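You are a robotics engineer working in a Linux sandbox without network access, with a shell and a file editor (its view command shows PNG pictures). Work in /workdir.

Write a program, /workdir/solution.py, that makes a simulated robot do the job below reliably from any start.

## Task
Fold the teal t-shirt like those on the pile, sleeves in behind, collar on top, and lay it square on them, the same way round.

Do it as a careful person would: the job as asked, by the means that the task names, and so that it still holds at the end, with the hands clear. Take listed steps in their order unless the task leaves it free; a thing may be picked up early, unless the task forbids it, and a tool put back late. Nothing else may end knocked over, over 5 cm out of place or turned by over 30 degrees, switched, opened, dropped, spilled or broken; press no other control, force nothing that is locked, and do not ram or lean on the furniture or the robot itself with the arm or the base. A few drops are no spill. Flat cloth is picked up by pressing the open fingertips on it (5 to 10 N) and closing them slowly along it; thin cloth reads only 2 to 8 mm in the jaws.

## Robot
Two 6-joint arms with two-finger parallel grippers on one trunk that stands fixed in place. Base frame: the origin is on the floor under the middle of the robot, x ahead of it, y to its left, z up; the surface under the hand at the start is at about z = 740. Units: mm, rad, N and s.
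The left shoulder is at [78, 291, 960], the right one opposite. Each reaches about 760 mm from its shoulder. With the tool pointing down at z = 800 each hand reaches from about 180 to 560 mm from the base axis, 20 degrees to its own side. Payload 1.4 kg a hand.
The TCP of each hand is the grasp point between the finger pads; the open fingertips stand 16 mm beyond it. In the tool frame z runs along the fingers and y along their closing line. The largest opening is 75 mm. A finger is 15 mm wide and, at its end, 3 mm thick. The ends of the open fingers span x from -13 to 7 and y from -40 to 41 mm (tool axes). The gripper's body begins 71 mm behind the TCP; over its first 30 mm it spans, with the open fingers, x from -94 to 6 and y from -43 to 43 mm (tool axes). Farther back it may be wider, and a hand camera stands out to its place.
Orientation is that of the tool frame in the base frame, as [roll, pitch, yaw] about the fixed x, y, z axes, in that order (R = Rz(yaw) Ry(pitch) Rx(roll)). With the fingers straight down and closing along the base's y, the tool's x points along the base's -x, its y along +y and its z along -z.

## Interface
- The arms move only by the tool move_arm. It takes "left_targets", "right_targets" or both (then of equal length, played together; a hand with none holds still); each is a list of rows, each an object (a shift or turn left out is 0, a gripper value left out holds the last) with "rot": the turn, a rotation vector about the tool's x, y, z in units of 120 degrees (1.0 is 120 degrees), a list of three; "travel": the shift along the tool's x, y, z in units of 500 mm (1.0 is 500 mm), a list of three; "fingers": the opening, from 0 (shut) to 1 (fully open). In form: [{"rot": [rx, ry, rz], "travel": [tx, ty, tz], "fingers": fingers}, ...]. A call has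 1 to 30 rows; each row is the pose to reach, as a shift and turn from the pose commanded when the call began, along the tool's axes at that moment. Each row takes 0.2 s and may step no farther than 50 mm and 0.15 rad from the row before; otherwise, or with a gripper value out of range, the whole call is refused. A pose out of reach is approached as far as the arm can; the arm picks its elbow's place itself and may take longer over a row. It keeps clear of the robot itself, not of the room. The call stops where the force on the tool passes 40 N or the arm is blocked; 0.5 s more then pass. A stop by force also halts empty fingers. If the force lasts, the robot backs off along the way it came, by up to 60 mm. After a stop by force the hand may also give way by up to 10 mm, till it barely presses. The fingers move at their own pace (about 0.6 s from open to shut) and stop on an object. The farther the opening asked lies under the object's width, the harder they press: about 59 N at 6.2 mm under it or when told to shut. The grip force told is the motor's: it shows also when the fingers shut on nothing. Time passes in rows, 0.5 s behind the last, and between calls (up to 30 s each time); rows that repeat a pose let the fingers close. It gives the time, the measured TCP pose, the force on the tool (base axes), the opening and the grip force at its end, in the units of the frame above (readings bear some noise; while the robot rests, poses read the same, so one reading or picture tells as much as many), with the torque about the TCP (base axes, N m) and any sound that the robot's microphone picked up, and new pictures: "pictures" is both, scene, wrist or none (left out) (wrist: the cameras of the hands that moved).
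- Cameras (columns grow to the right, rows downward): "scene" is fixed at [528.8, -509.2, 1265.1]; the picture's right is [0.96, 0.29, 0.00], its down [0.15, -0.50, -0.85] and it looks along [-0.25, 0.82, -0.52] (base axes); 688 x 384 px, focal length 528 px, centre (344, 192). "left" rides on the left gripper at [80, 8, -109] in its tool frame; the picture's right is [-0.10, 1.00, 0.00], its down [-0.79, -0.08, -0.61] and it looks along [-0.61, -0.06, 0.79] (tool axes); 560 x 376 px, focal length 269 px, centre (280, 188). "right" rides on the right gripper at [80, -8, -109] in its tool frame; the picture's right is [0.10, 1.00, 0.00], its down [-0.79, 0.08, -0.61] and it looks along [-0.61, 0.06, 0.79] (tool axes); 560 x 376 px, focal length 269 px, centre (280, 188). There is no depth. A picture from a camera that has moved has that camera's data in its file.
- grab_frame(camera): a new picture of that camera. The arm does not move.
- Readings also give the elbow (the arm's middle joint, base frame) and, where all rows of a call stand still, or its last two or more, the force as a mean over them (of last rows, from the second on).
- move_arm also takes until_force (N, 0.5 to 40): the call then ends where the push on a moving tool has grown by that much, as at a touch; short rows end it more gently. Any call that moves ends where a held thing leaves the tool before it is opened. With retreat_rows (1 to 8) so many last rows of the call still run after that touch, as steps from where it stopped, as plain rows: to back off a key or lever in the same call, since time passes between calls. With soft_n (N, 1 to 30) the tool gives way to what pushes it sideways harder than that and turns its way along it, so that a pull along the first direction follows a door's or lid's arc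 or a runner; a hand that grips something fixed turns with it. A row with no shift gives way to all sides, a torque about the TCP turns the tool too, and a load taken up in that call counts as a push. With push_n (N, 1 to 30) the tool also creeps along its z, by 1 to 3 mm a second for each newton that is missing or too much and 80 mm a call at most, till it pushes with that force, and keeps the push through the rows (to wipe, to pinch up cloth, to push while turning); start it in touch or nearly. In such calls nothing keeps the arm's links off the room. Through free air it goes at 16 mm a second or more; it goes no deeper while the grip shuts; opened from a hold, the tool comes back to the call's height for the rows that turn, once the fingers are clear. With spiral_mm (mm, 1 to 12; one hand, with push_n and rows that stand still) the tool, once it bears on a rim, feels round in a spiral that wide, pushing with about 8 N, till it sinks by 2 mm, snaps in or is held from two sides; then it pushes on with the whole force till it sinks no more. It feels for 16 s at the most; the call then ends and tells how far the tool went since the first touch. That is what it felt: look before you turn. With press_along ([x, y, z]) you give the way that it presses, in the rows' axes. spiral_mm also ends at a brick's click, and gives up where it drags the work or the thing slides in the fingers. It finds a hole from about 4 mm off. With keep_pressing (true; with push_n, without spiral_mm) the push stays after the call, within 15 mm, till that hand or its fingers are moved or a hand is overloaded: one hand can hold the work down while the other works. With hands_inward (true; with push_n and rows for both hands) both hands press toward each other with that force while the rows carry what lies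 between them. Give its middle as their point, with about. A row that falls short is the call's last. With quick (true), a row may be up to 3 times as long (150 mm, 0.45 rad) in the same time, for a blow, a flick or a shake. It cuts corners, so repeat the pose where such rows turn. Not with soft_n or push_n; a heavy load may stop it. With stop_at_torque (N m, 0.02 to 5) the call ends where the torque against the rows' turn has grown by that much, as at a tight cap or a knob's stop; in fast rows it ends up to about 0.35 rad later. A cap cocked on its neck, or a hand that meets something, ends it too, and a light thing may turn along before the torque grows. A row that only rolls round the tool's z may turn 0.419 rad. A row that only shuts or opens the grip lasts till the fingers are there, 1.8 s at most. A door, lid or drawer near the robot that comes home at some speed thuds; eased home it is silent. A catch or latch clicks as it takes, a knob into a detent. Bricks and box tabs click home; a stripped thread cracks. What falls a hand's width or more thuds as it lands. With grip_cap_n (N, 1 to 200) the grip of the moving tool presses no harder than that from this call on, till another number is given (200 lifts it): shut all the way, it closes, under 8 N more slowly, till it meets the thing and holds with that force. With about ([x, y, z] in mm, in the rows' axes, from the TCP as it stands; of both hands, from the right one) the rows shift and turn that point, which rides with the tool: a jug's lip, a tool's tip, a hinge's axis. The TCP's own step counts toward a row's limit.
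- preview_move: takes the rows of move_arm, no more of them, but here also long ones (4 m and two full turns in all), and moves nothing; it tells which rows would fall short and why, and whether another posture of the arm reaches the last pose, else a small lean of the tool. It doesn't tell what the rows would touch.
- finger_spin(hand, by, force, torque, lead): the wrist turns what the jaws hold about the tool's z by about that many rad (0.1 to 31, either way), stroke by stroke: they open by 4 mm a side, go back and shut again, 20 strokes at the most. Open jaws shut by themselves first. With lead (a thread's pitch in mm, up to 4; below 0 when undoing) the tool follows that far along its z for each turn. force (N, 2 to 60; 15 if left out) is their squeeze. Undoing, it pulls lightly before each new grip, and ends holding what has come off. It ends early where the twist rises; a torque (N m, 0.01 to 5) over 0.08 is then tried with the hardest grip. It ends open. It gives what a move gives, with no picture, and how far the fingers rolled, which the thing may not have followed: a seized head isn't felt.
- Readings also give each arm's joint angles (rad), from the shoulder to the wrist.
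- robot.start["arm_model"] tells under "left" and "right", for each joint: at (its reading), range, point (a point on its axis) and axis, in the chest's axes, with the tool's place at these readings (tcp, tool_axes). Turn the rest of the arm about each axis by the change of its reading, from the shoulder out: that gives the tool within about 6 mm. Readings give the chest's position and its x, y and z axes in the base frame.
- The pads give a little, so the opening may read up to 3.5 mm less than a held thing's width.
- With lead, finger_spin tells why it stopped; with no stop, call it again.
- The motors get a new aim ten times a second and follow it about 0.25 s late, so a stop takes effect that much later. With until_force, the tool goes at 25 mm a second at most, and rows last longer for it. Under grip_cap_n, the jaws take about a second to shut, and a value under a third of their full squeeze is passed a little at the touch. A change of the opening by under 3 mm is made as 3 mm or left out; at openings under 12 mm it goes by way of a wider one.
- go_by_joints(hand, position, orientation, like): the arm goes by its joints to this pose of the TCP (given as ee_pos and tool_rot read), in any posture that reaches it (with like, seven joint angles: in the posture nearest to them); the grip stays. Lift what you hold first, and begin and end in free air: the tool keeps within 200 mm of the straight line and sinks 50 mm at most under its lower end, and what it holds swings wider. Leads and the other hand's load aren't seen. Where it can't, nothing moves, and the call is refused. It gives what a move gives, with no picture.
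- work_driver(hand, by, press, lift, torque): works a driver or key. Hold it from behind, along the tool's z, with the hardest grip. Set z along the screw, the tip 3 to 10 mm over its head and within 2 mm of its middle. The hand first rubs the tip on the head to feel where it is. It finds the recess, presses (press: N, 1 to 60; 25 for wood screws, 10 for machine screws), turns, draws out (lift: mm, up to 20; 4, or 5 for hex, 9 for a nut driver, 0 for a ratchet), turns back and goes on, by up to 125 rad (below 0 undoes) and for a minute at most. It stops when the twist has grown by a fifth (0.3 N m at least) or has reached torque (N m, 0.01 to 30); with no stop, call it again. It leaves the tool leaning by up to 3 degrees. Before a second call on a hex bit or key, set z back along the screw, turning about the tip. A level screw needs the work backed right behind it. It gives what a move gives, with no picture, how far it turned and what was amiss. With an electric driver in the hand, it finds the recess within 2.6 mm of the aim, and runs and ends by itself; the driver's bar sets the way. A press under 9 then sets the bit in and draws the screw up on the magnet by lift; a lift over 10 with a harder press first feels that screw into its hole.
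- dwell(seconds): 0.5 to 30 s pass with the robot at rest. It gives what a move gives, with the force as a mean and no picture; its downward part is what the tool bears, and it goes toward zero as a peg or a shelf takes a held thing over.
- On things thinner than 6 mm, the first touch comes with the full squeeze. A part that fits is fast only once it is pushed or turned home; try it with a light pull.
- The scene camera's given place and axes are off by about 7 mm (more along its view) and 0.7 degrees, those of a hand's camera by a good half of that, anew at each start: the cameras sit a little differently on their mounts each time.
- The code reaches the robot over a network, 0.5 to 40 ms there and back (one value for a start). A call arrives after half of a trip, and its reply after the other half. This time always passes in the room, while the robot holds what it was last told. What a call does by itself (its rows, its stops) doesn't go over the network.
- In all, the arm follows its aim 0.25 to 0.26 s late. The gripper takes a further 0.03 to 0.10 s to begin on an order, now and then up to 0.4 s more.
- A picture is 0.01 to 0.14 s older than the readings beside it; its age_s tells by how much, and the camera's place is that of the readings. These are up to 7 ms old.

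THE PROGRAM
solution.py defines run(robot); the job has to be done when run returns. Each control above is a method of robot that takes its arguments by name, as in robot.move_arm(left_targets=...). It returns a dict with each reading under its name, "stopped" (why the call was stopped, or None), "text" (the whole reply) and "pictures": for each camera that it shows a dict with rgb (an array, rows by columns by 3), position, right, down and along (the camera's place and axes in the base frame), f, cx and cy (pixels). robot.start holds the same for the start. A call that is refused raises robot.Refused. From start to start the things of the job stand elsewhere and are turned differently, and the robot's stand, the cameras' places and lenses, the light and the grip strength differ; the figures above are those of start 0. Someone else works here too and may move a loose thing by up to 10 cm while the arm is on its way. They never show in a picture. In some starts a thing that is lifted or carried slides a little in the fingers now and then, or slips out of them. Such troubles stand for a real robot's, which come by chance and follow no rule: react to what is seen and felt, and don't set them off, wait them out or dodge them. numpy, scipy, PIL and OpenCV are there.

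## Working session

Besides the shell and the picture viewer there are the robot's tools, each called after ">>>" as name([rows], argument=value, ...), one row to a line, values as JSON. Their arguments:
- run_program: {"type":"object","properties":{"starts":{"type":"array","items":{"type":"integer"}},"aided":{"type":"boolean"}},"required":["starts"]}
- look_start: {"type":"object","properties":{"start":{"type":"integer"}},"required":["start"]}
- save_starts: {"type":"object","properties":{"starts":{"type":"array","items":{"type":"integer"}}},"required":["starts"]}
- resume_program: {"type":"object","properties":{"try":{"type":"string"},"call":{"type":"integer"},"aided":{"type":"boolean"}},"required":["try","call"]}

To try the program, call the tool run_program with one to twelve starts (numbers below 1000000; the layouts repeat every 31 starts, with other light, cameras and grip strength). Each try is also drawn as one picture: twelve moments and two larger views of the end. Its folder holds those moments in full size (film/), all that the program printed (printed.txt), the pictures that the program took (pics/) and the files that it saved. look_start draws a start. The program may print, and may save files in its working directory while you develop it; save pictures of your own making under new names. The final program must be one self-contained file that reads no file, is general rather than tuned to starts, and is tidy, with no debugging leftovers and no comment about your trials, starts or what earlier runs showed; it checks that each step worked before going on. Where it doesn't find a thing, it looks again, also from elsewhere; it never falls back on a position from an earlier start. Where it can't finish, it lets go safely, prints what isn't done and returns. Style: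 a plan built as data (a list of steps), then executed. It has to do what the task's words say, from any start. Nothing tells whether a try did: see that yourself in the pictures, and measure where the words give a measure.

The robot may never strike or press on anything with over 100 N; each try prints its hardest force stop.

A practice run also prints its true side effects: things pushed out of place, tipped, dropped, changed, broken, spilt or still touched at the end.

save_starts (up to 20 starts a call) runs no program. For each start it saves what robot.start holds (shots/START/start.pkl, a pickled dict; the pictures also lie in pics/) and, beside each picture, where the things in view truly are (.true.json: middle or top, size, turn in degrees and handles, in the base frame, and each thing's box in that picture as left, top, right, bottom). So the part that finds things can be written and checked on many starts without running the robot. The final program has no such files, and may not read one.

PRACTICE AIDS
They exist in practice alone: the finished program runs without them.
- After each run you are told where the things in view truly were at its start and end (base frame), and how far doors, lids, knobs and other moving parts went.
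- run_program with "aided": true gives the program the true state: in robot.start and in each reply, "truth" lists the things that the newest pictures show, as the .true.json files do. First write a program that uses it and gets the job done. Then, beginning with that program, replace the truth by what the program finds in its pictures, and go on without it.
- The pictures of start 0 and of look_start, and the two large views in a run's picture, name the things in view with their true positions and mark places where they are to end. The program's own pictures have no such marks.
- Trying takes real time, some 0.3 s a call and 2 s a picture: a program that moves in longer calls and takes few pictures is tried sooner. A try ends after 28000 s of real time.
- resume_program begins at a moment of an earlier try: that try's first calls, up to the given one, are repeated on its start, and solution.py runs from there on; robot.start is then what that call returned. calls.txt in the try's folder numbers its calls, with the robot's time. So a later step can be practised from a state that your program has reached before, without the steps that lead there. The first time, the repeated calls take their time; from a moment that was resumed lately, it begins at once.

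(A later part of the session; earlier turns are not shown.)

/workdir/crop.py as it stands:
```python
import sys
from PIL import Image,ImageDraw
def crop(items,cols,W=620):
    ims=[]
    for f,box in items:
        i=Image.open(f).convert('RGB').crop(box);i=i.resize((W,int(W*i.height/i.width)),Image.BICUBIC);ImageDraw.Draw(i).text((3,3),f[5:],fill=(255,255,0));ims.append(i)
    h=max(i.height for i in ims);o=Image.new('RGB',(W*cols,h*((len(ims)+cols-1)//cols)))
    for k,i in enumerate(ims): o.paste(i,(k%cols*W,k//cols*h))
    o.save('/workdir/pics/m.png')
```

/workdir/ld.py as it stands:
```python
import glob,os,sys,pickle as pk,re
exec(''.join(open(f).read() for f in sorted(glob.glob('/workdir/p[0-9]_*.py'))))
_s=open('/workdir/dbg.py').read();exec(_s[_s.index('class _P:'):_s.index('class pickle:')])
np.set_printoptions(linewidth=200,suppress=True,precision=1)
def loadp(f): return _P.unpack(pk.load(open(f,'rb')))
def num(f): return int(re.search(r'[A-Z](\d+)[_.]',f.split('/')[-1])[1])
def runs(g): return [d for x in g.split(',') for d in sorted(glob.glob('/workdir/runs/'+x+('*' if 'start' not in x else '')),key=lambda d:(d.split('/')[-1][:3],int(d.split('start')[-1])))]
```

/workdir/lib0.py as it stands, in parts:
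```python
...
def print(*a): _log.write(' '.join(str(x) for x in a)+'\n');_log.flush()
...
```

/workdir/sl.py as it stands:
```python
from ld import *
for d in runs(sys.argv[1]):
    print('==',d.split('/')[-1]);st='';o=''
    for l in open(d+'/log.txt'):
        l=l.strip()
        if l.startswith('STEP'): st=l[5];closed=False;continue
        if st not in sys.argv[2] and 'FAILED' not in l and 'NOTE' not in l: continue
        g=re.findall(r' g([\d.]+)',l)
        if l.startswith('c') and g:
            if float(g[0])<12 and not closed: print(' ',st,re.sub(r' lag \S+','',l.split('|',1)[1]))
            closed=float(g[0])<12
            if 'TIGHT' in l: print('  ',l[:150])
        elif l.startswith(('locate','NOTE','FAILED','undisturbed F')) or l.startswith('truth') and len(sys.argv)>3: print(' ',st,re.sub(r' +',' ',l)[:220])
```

View /workdir/pics/m.png

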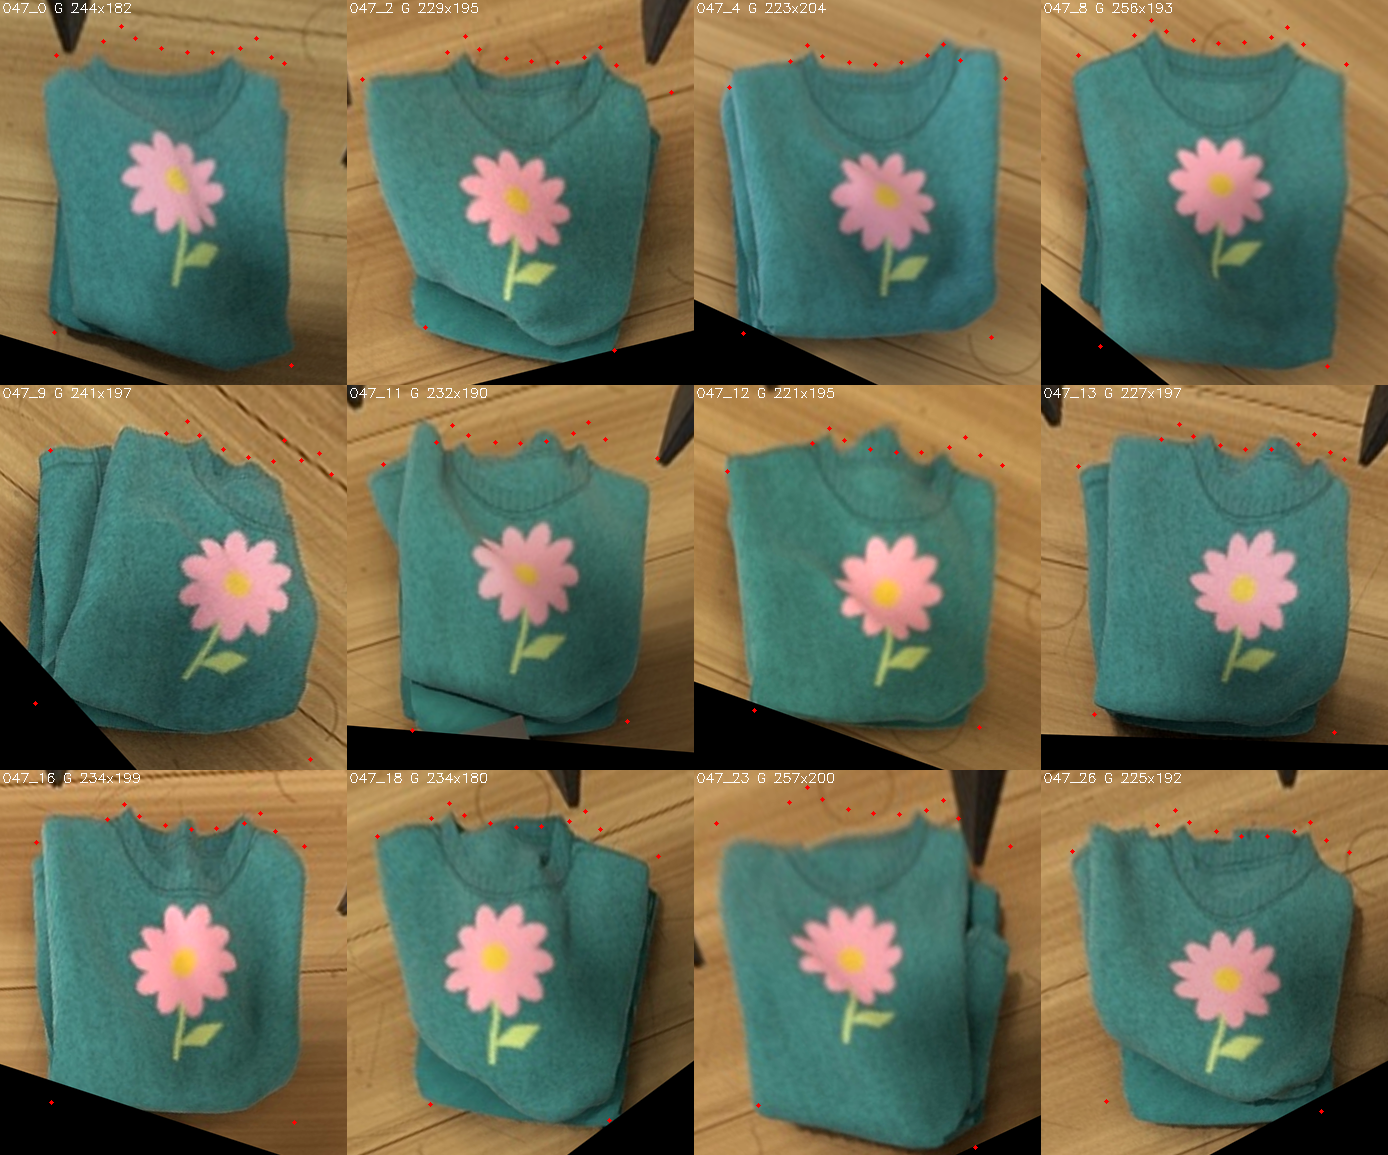

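```bash
cd /workdir; grep -A40 "STEP G" runs/047_start9/log.txt | cut -c1-220
```

```text
STEP G lay the shirt on the pile
   c41 t97   | l 515,227,947,-90,35,1 lag -1,-1,1,-0,-0,0 F-9,-1,-2 g74.9
   c42 t101   | r 305,-59,848,-50,0,10 lag 1,-1,4,0,0,0 F1,0,2 g48.5
   c43 t102 [G0]  | r 305,-59,793,-50,0,10 lag 1,-0,6,0,0,0 F0,0,1 g48.5
  undisturbed True 0.66 [-1.5 -1.1]
   c44 t103   | r 304,-59,763,-50,0,9 lag 2,-1,3,0,0,-0 F-1,-1,2 g48.5
   c45 t104   | r 306,-54,747,-50,-1,11 lag 4,3,21,-0,-1,1 F-0,-5,19 g48.8
   c46 t106 [G1]  | r 313,-45,745,-50,-2,13 lag 11,13,19,-0,-2,3 F0,-3,11 g7.6
   c47 t108 [G2]  | r 333,-33,864,-50,-1,19 lag -4,-4,-7,0,-0,-2 F-0,-0,-3 g7.3
   c48 t111 [G3]  | r 421,-101,872,3,-1,20 lag -2,-1,1,-1,-0,-0 F-6,-1,-1 g6.9
   c49 t117 [G4]  | r 523,-427,877,-18,10,20 lag 4,1,3,2,2,0 F-3,2,-1 g6.9
   c50 t119 [G5]  | r 492,-503,886,-20,13,19 lag -1,2,-10,-0,-1,-0 F-3,2,-4 g6.9
   c51 t121 [G6]  | r 466,-599,844,-19,19,17 lag 0,2,7,0,1,-0 F-4,5,-0 g6.9
   c52 t123 [G7]  | r 463,-612,800,-20,18,17 lag 3,-0,9,1,1,-0 F-4,5,2 g6.9
   c53 t128   | r 463,-613,799,-20,18,17 lag 3,-1,8,0,1,-0 F-1,1,2 g22.8
   c54 t130   | r 443,-615,819,-21,16,18 lag -2,4,-8,-0,-1,0 F4,-4,-1 g22.8
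   c55 t131   | r 440,-611,897,-21,20,17 lag 0,0,-7,0,-1,-0 F-5,4,-2 g22.8
   c56 t133 [G8]  | r 437,-413,1022,-59,15,4 lag -0,1,-1,0,-0,0 F-2,1,-2 g74.9
   c57 t136 [G9]  | r 397,-544,1016,29,14,-9 lag -0,-1,3,-0,0,-0 F-1,0,-1 g74.9
   c58 t138 [G10]  | r 396,-475,1025,-15,15,-1 lag 2,-1,-4,0,-1,0 F2,-2,0 g74.9
  locate 6 [ 227.6 -680.6   25.1  207.5  115.2  151.1  216.3  103.1   24.4] m0.86 box [ 510.8 -509.9   38.8  241.   196.9]
  truth own [[552, -403, 789], [601, -522, 794], [515, -465, 800], [562, -500, 789]] ext [[381, -486], [470, -640], [630, -549], [517, -373]] neck 619,-514,789 top 820.0 | piles 498,-509,34 503,-504,31
  END G call 58 real 1048
```

```bash
cd /workdir && python3 -c "
from crop import crop
crop([('runs/047_start%d/G%d_scene.jpg'%(s,k),(0,60,520,384)) for s in (9,2,26) for k in (2,3,4,5,6,7)],3,560)"
```

```text
(no output)
```

View /workdir/pics/m.png

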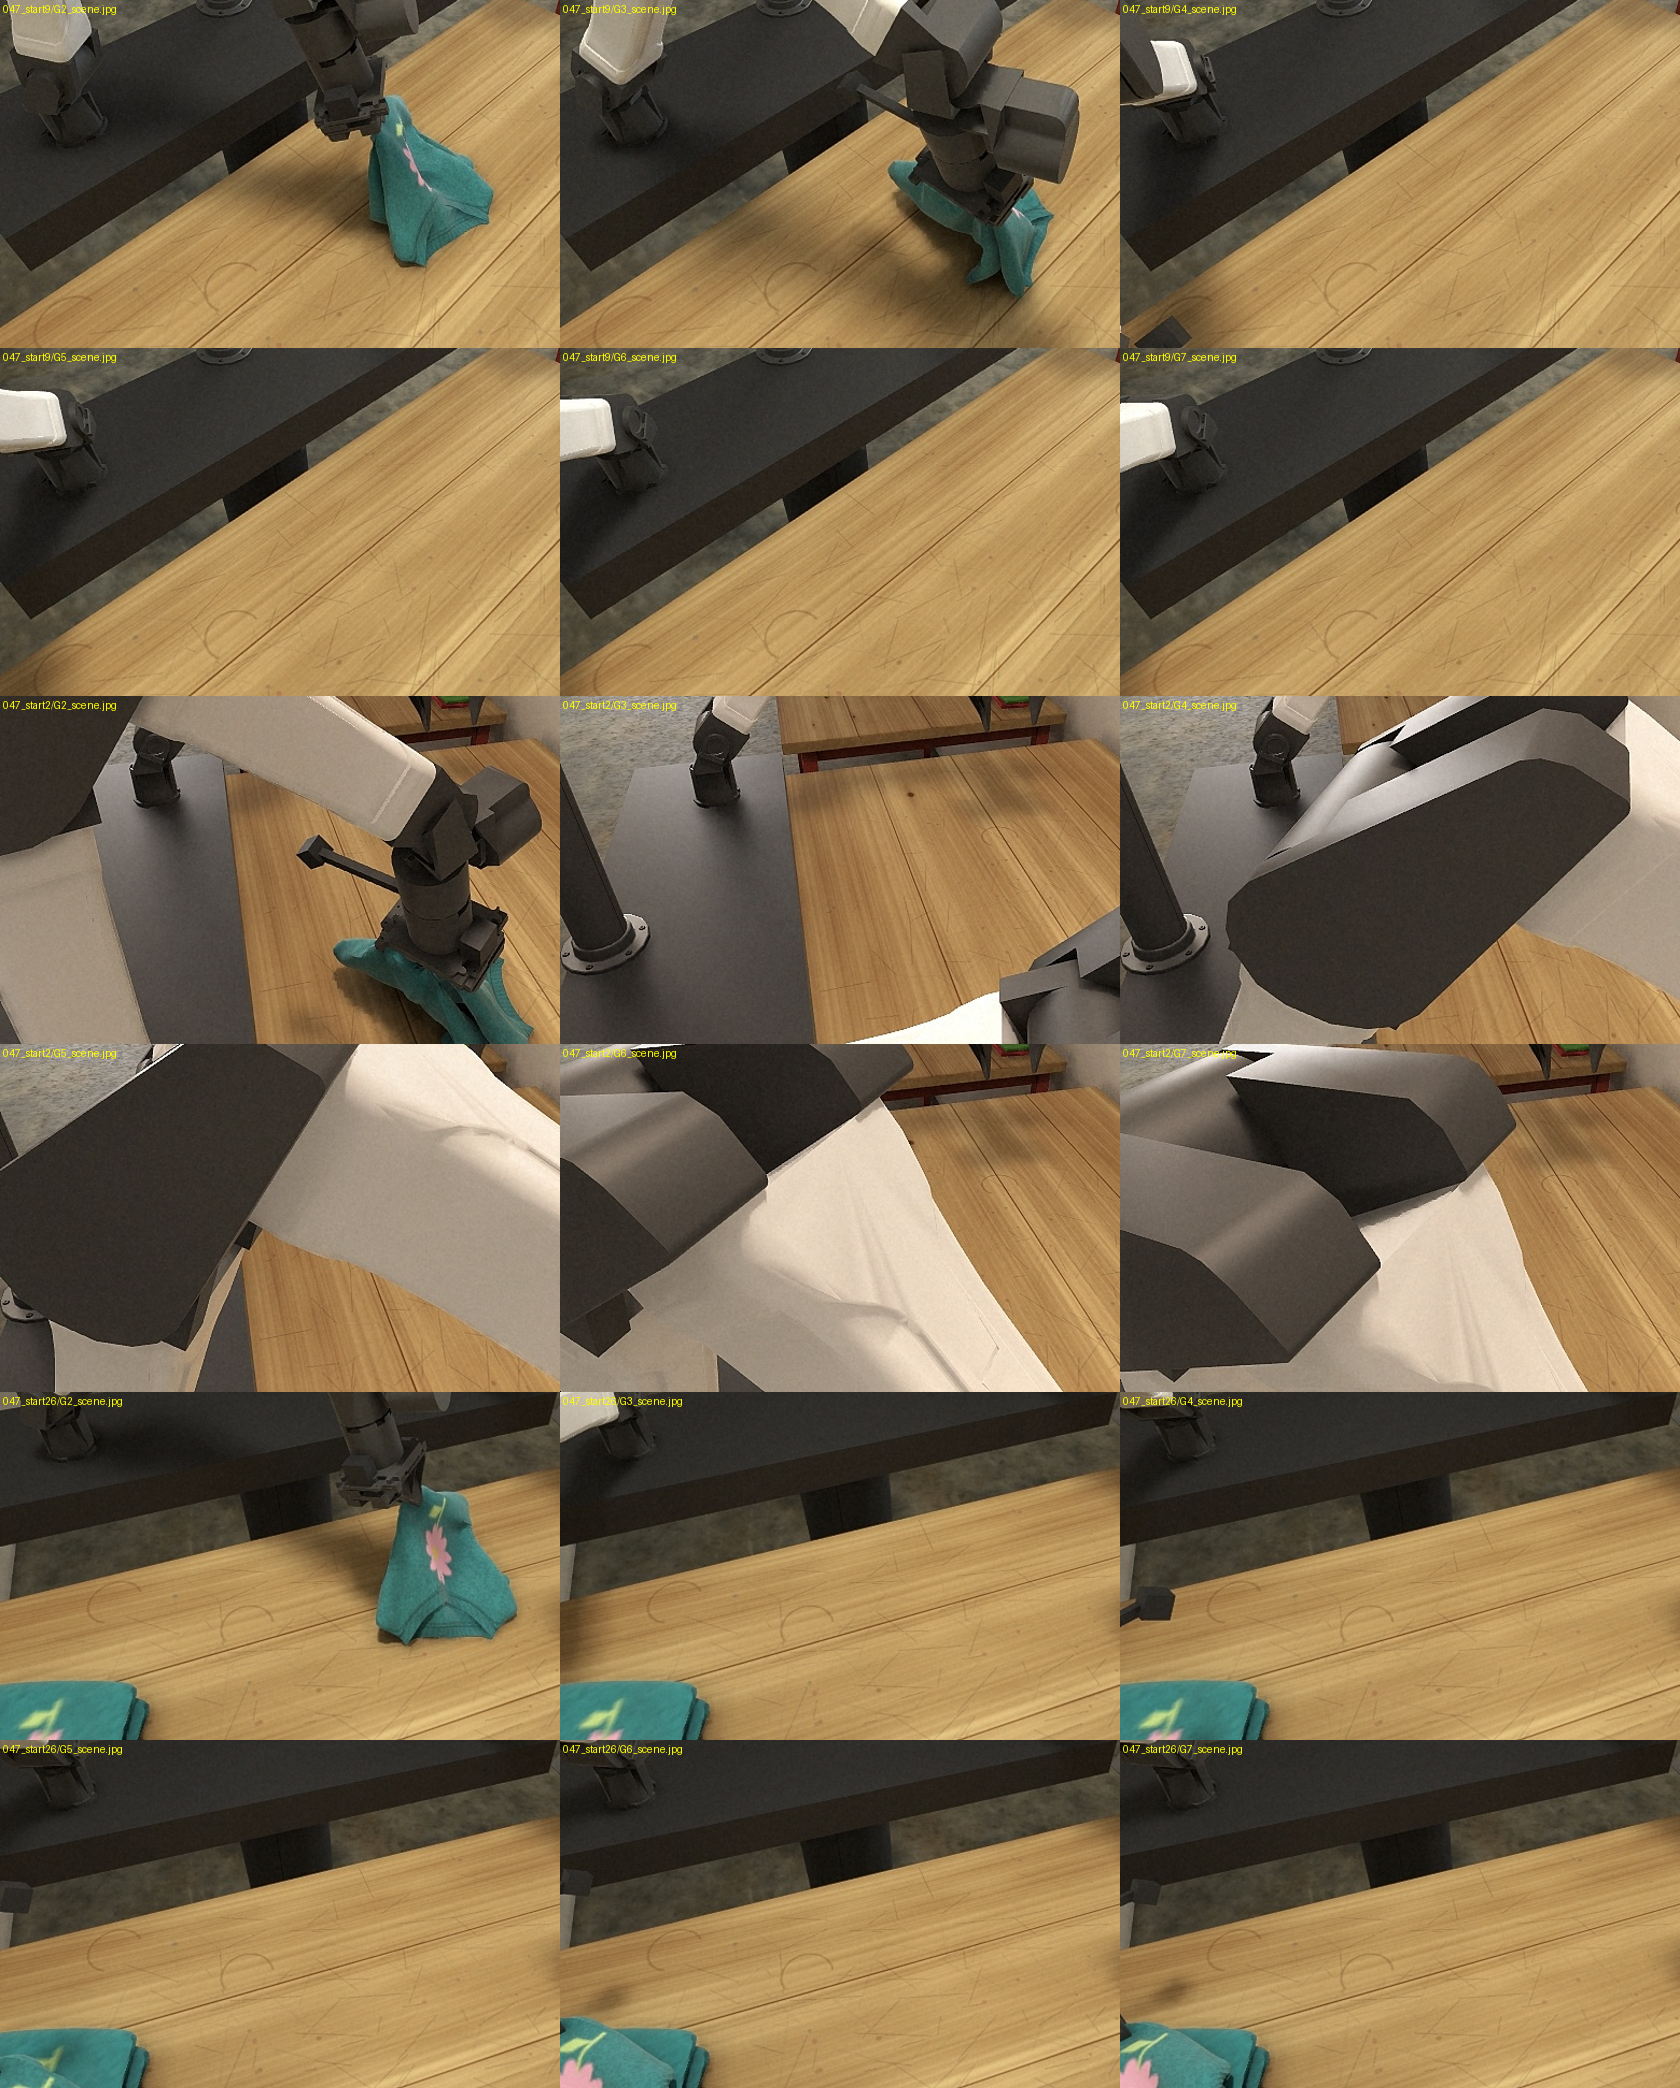

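View /workdir/runs/047_start2/film.png

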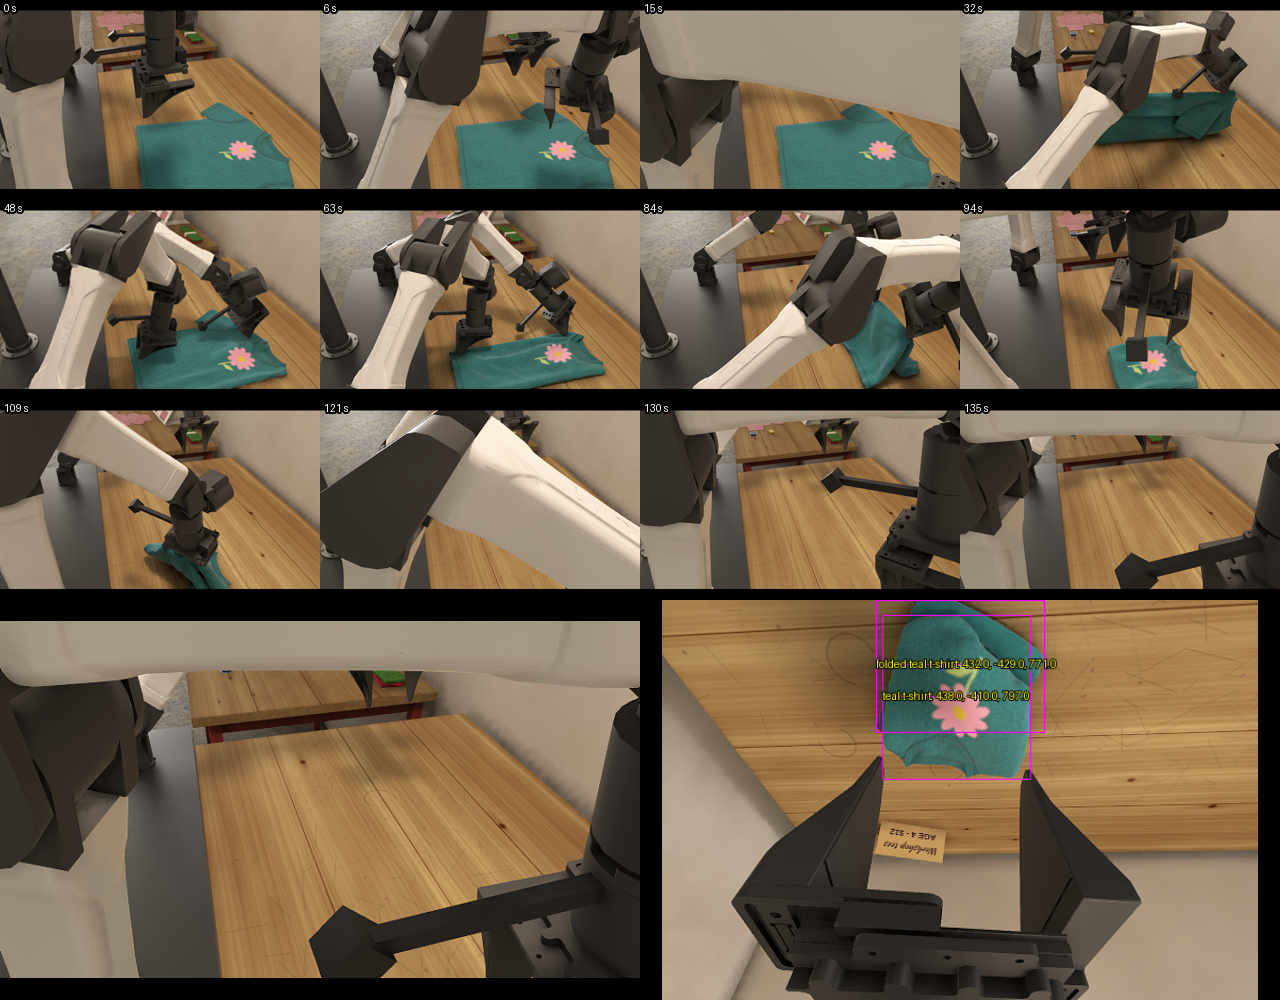

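```bash
cd /workdir && ls runs/047_start2/film; python3 -c "
from PIL import Image;import glob
print([Image.open(f).size for f in sorted(glob.glob('runs/047_start2/film/*.*g'))])
from crop import crop
crop([('runs/047_start%d/G%d_right.jpg'%(s,k),(0,0,560,376)) for s in (9,2,4) for k in (2,3,4,5,6,7)],4,420)"
```

```text
00_0s.png
01_6s.png
02_15s.png
03_32s.png
04_48s.png
05_63s.png
06_84s.png
07_94s.png
08_109s.png
09_121s.png
10_130s.png
11_135s.png
[(640, 400), (640, 400), (640, 400), (640, 400), (640, 400), (640, 400), (640, 400), (640, 400), (640, 400), (640, 400), (640, 400), (640, 400)]
```

View /workdir/pics/m.png

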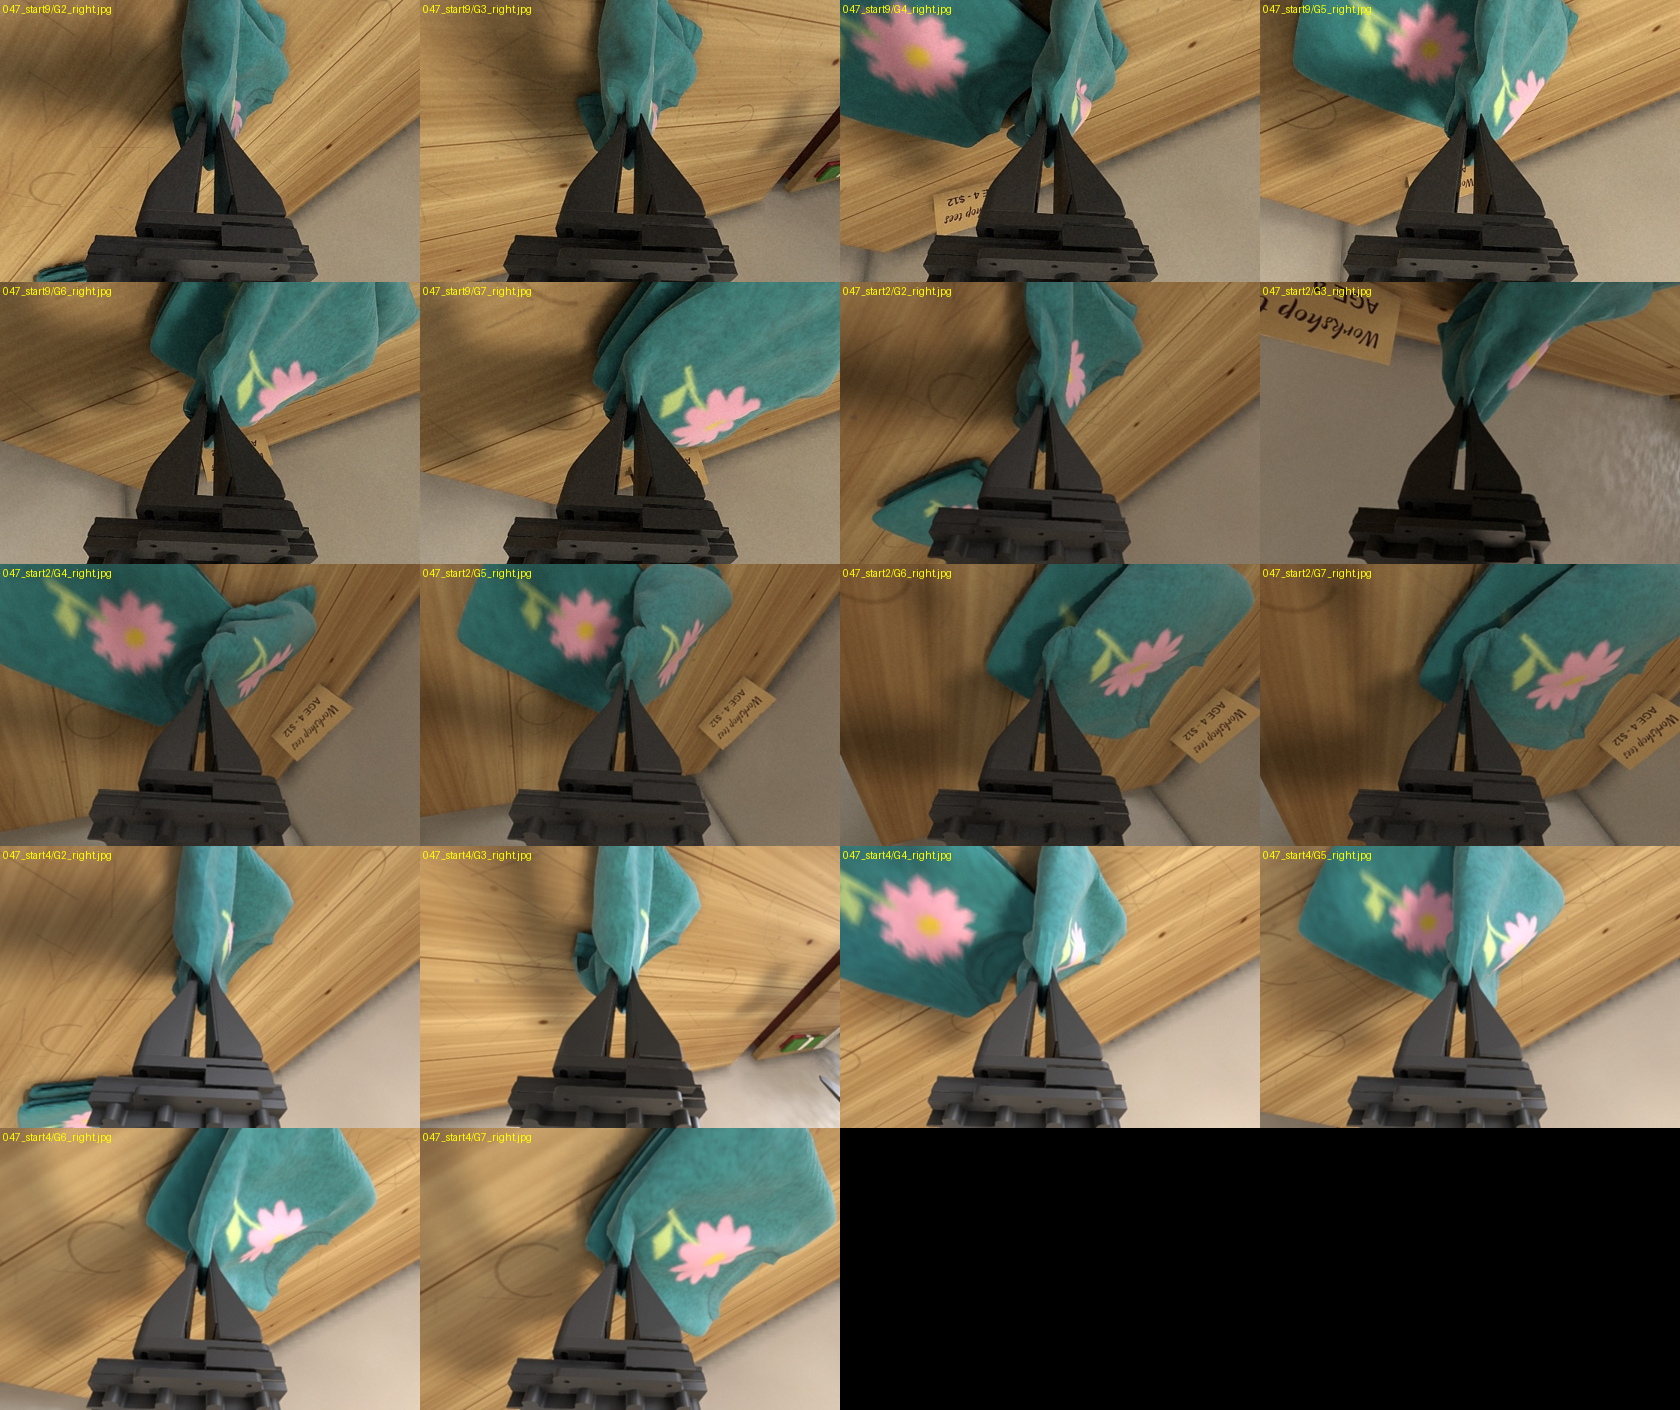

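```bash
cd /workdir && python3 sl.py 047 EF | grep -E "==|F  l|E locate" | cut -c1-170; python3 -c "
from crop import crop
crop([('runs/047_start%d/F1_%s.jpg'%(s,h),(130,20,430,220)) for s in (0,23,16,18,2,4,9,12) for h in ('left','right')],4,400)"
```

```text
== 047_start0
  E locate 3 [222.1 -23.7 3.1 11.6 94.7 75.9 5.9 81. 90.1] m0.92 box [449.2 -11.7 1.2 437.5 170.9]
  F  l 440,45,747,-89,38,2 F-2,3,10 g1.8 | r 441,-70,746,91,38,-1 F-2,-2,12 g2.4
  F  l 434,48,747,-90,39,1 F-1,2,12 g2.1 | r 436,-68,746,91,38,-0 F-3,-3,11 g3.6
  F  l 431,47,746,-90,40,0 F-3,2,12 g4.8 | r 437,-64,745,90,39,-1 F-3,-2,12 g4.5
== 047_start2
  E locate 3 [217.8 -72.9 -2.5 10. 80.7 89. 10.5 99. 82.7] m0.91 box [445.6 -85.9 -0.9 435.9 175.7]
  F  l 438,-28,748,-91,38,2 F-4,3,9 g4.5 | r 438,-149,749,89,38,-1 F-4,-2,14 g6.7
== 047_start4
  E locate 3 [221.5 3.5 -0.2 1.3 92.1 83.4 4.3 77.9 80.6] m0.92 box [445.9 7.1 -0.9 443.2 167. ]
  F  l 445,64,745,-91,38,2 F-2,1,10 g4.6 | r 444,-46,748,89,38,-2 F-4,-2,10 g3.5
== 047_start8
  E locate 3 [220.9 -8.7 1.7 7.7 93.9 73.1 7.2 84.4 88.2] m0.89 box [447.6 -3.5 0.1 438.7 169.8]
  F  l 442,52,747,-90,38,2 F-2,2,11 g3.1 | r 436,-62,746,90,38,-1 F-3,-3,11 g4.5
  F  l 437,53,746,-91,38,2 F-4,4,10 g4.0 | r 428,-59,746,89,40,-2 F-3,-2,11 g5.4
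== 047_start9
  E locate 3 [216.7 0.6 -1. 4.8 94.2 86.2 6.3 84. 74.5] m0.91 box [442.6 2.1 -0.9 440.4 169.4]
  F  l 438,60,743,-91,37,2 F-3,2,9 g4.3 | r 434,-55,746,89,38,-1 F-2,-3,10 g3.6
== 047_start11
  E locate 3 [223.7 -16.3 2.8 4.7 92.2 76.1 5.8 93.1 88.4] m0.89 box [449.2 -8.5 2.1 440.8 174.9]
  F  l 444,51,745,-88,37,2 F-3,2,9 g4.4 | r 446,-69,747,92,38,-1 F-3,-2,12 g3.8
== 047_start12
  E locate 3 [240.2 140. 0.8 0.9 80.6 76.5 -3.7 96.1 79.1] m0.88 box [462.5 138.6 1.6 447.5 166.1]
  F  l 457,197,747,-88,38,1 F-3,1,12 g4.4 | r 458,82,747,92,38,-1 F-3,-2,8 g4.0
== 047_start13
  E locate 3 [227.5 119.3 1.1 4. 88.3 85.2 1.6 91.1 77.5] m0.91 box [451.8 124.9 1.8 443.2 171.1]
  F  l 445,185,745,-88,37,1 F-2,2,11 g7.3 | r 448,71,748,92,39,-1 F-1,-2,10 g4.3
== 047_start16
  E locate 3 [228.3 44.9 1.4 4.6 86.6 82.4 7.1 97.5 86.4] m0.89 box [454.3 46.7 1.8 440.2 176.5]
  F  l 446,109,745,-88,38,1 F-2,2,10 g1.9 | r 449,-14,747,91,37,-1 F-5,-2,11 g4.6
  F  l 445,110,744,-88,38,1 F-2,2,11 g4.6 | r 450,-12,748,92,39,-1 F-3,-3,12 g4.2
== 047_start18
  E locate 3 [227.4 -23. 4.7 14. 91.9 67.6 7.1 79.1 95.4] m0.92 box [455.2 -8. 2. 435.9 167. ]
  F  l 443,47,746,-88,38,1 F-3,2,9 g3.1 | r 449,-65,746,93,38,-1 F-1,-2,10 g3.4
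  F  l 441,46,747,-87,38,1 F-4,3,12 g3.4 | r 448,-63,746,93,38,-1 F-2,-3,12 g3.9
== 047_start23
  E locate 3 [227.1 41.5 1.3 4.1 83.8 84. 6.3 86.7 79.5] m0.91 box [452.7 47.2 1.8 440.8 167.1]
  F  l 442,106,746,-88,37,1 F-5,3,12 g1.9 | r 448,-9,746,92,38,-1 F-2,-2,10 g2.2
  F  l 438,104,745,-88,38,2 F-2,2,11 g4.4 | r 443,-10,746,92,38,-2 F-2,-3,10 g3.0
  F  l 431,106,745,-88,40,1 F-4,2,14 g4.8 | r 438,-5,745,92,38,-1 F-3,-3,12 g3.7
== 047_start26
  E locate 3 [224. 139.2 3.6 1.4 86.8 75.4 4.5 88.1 81.9] m0.90 box [448.1 151.2 3.2 443. 166.1]
  F  l 440,210,748,-86,38,1 F-4,1,13 g3.5 | r 446,98,748,93,38,-2 F-1,-1,8 g3.7
```

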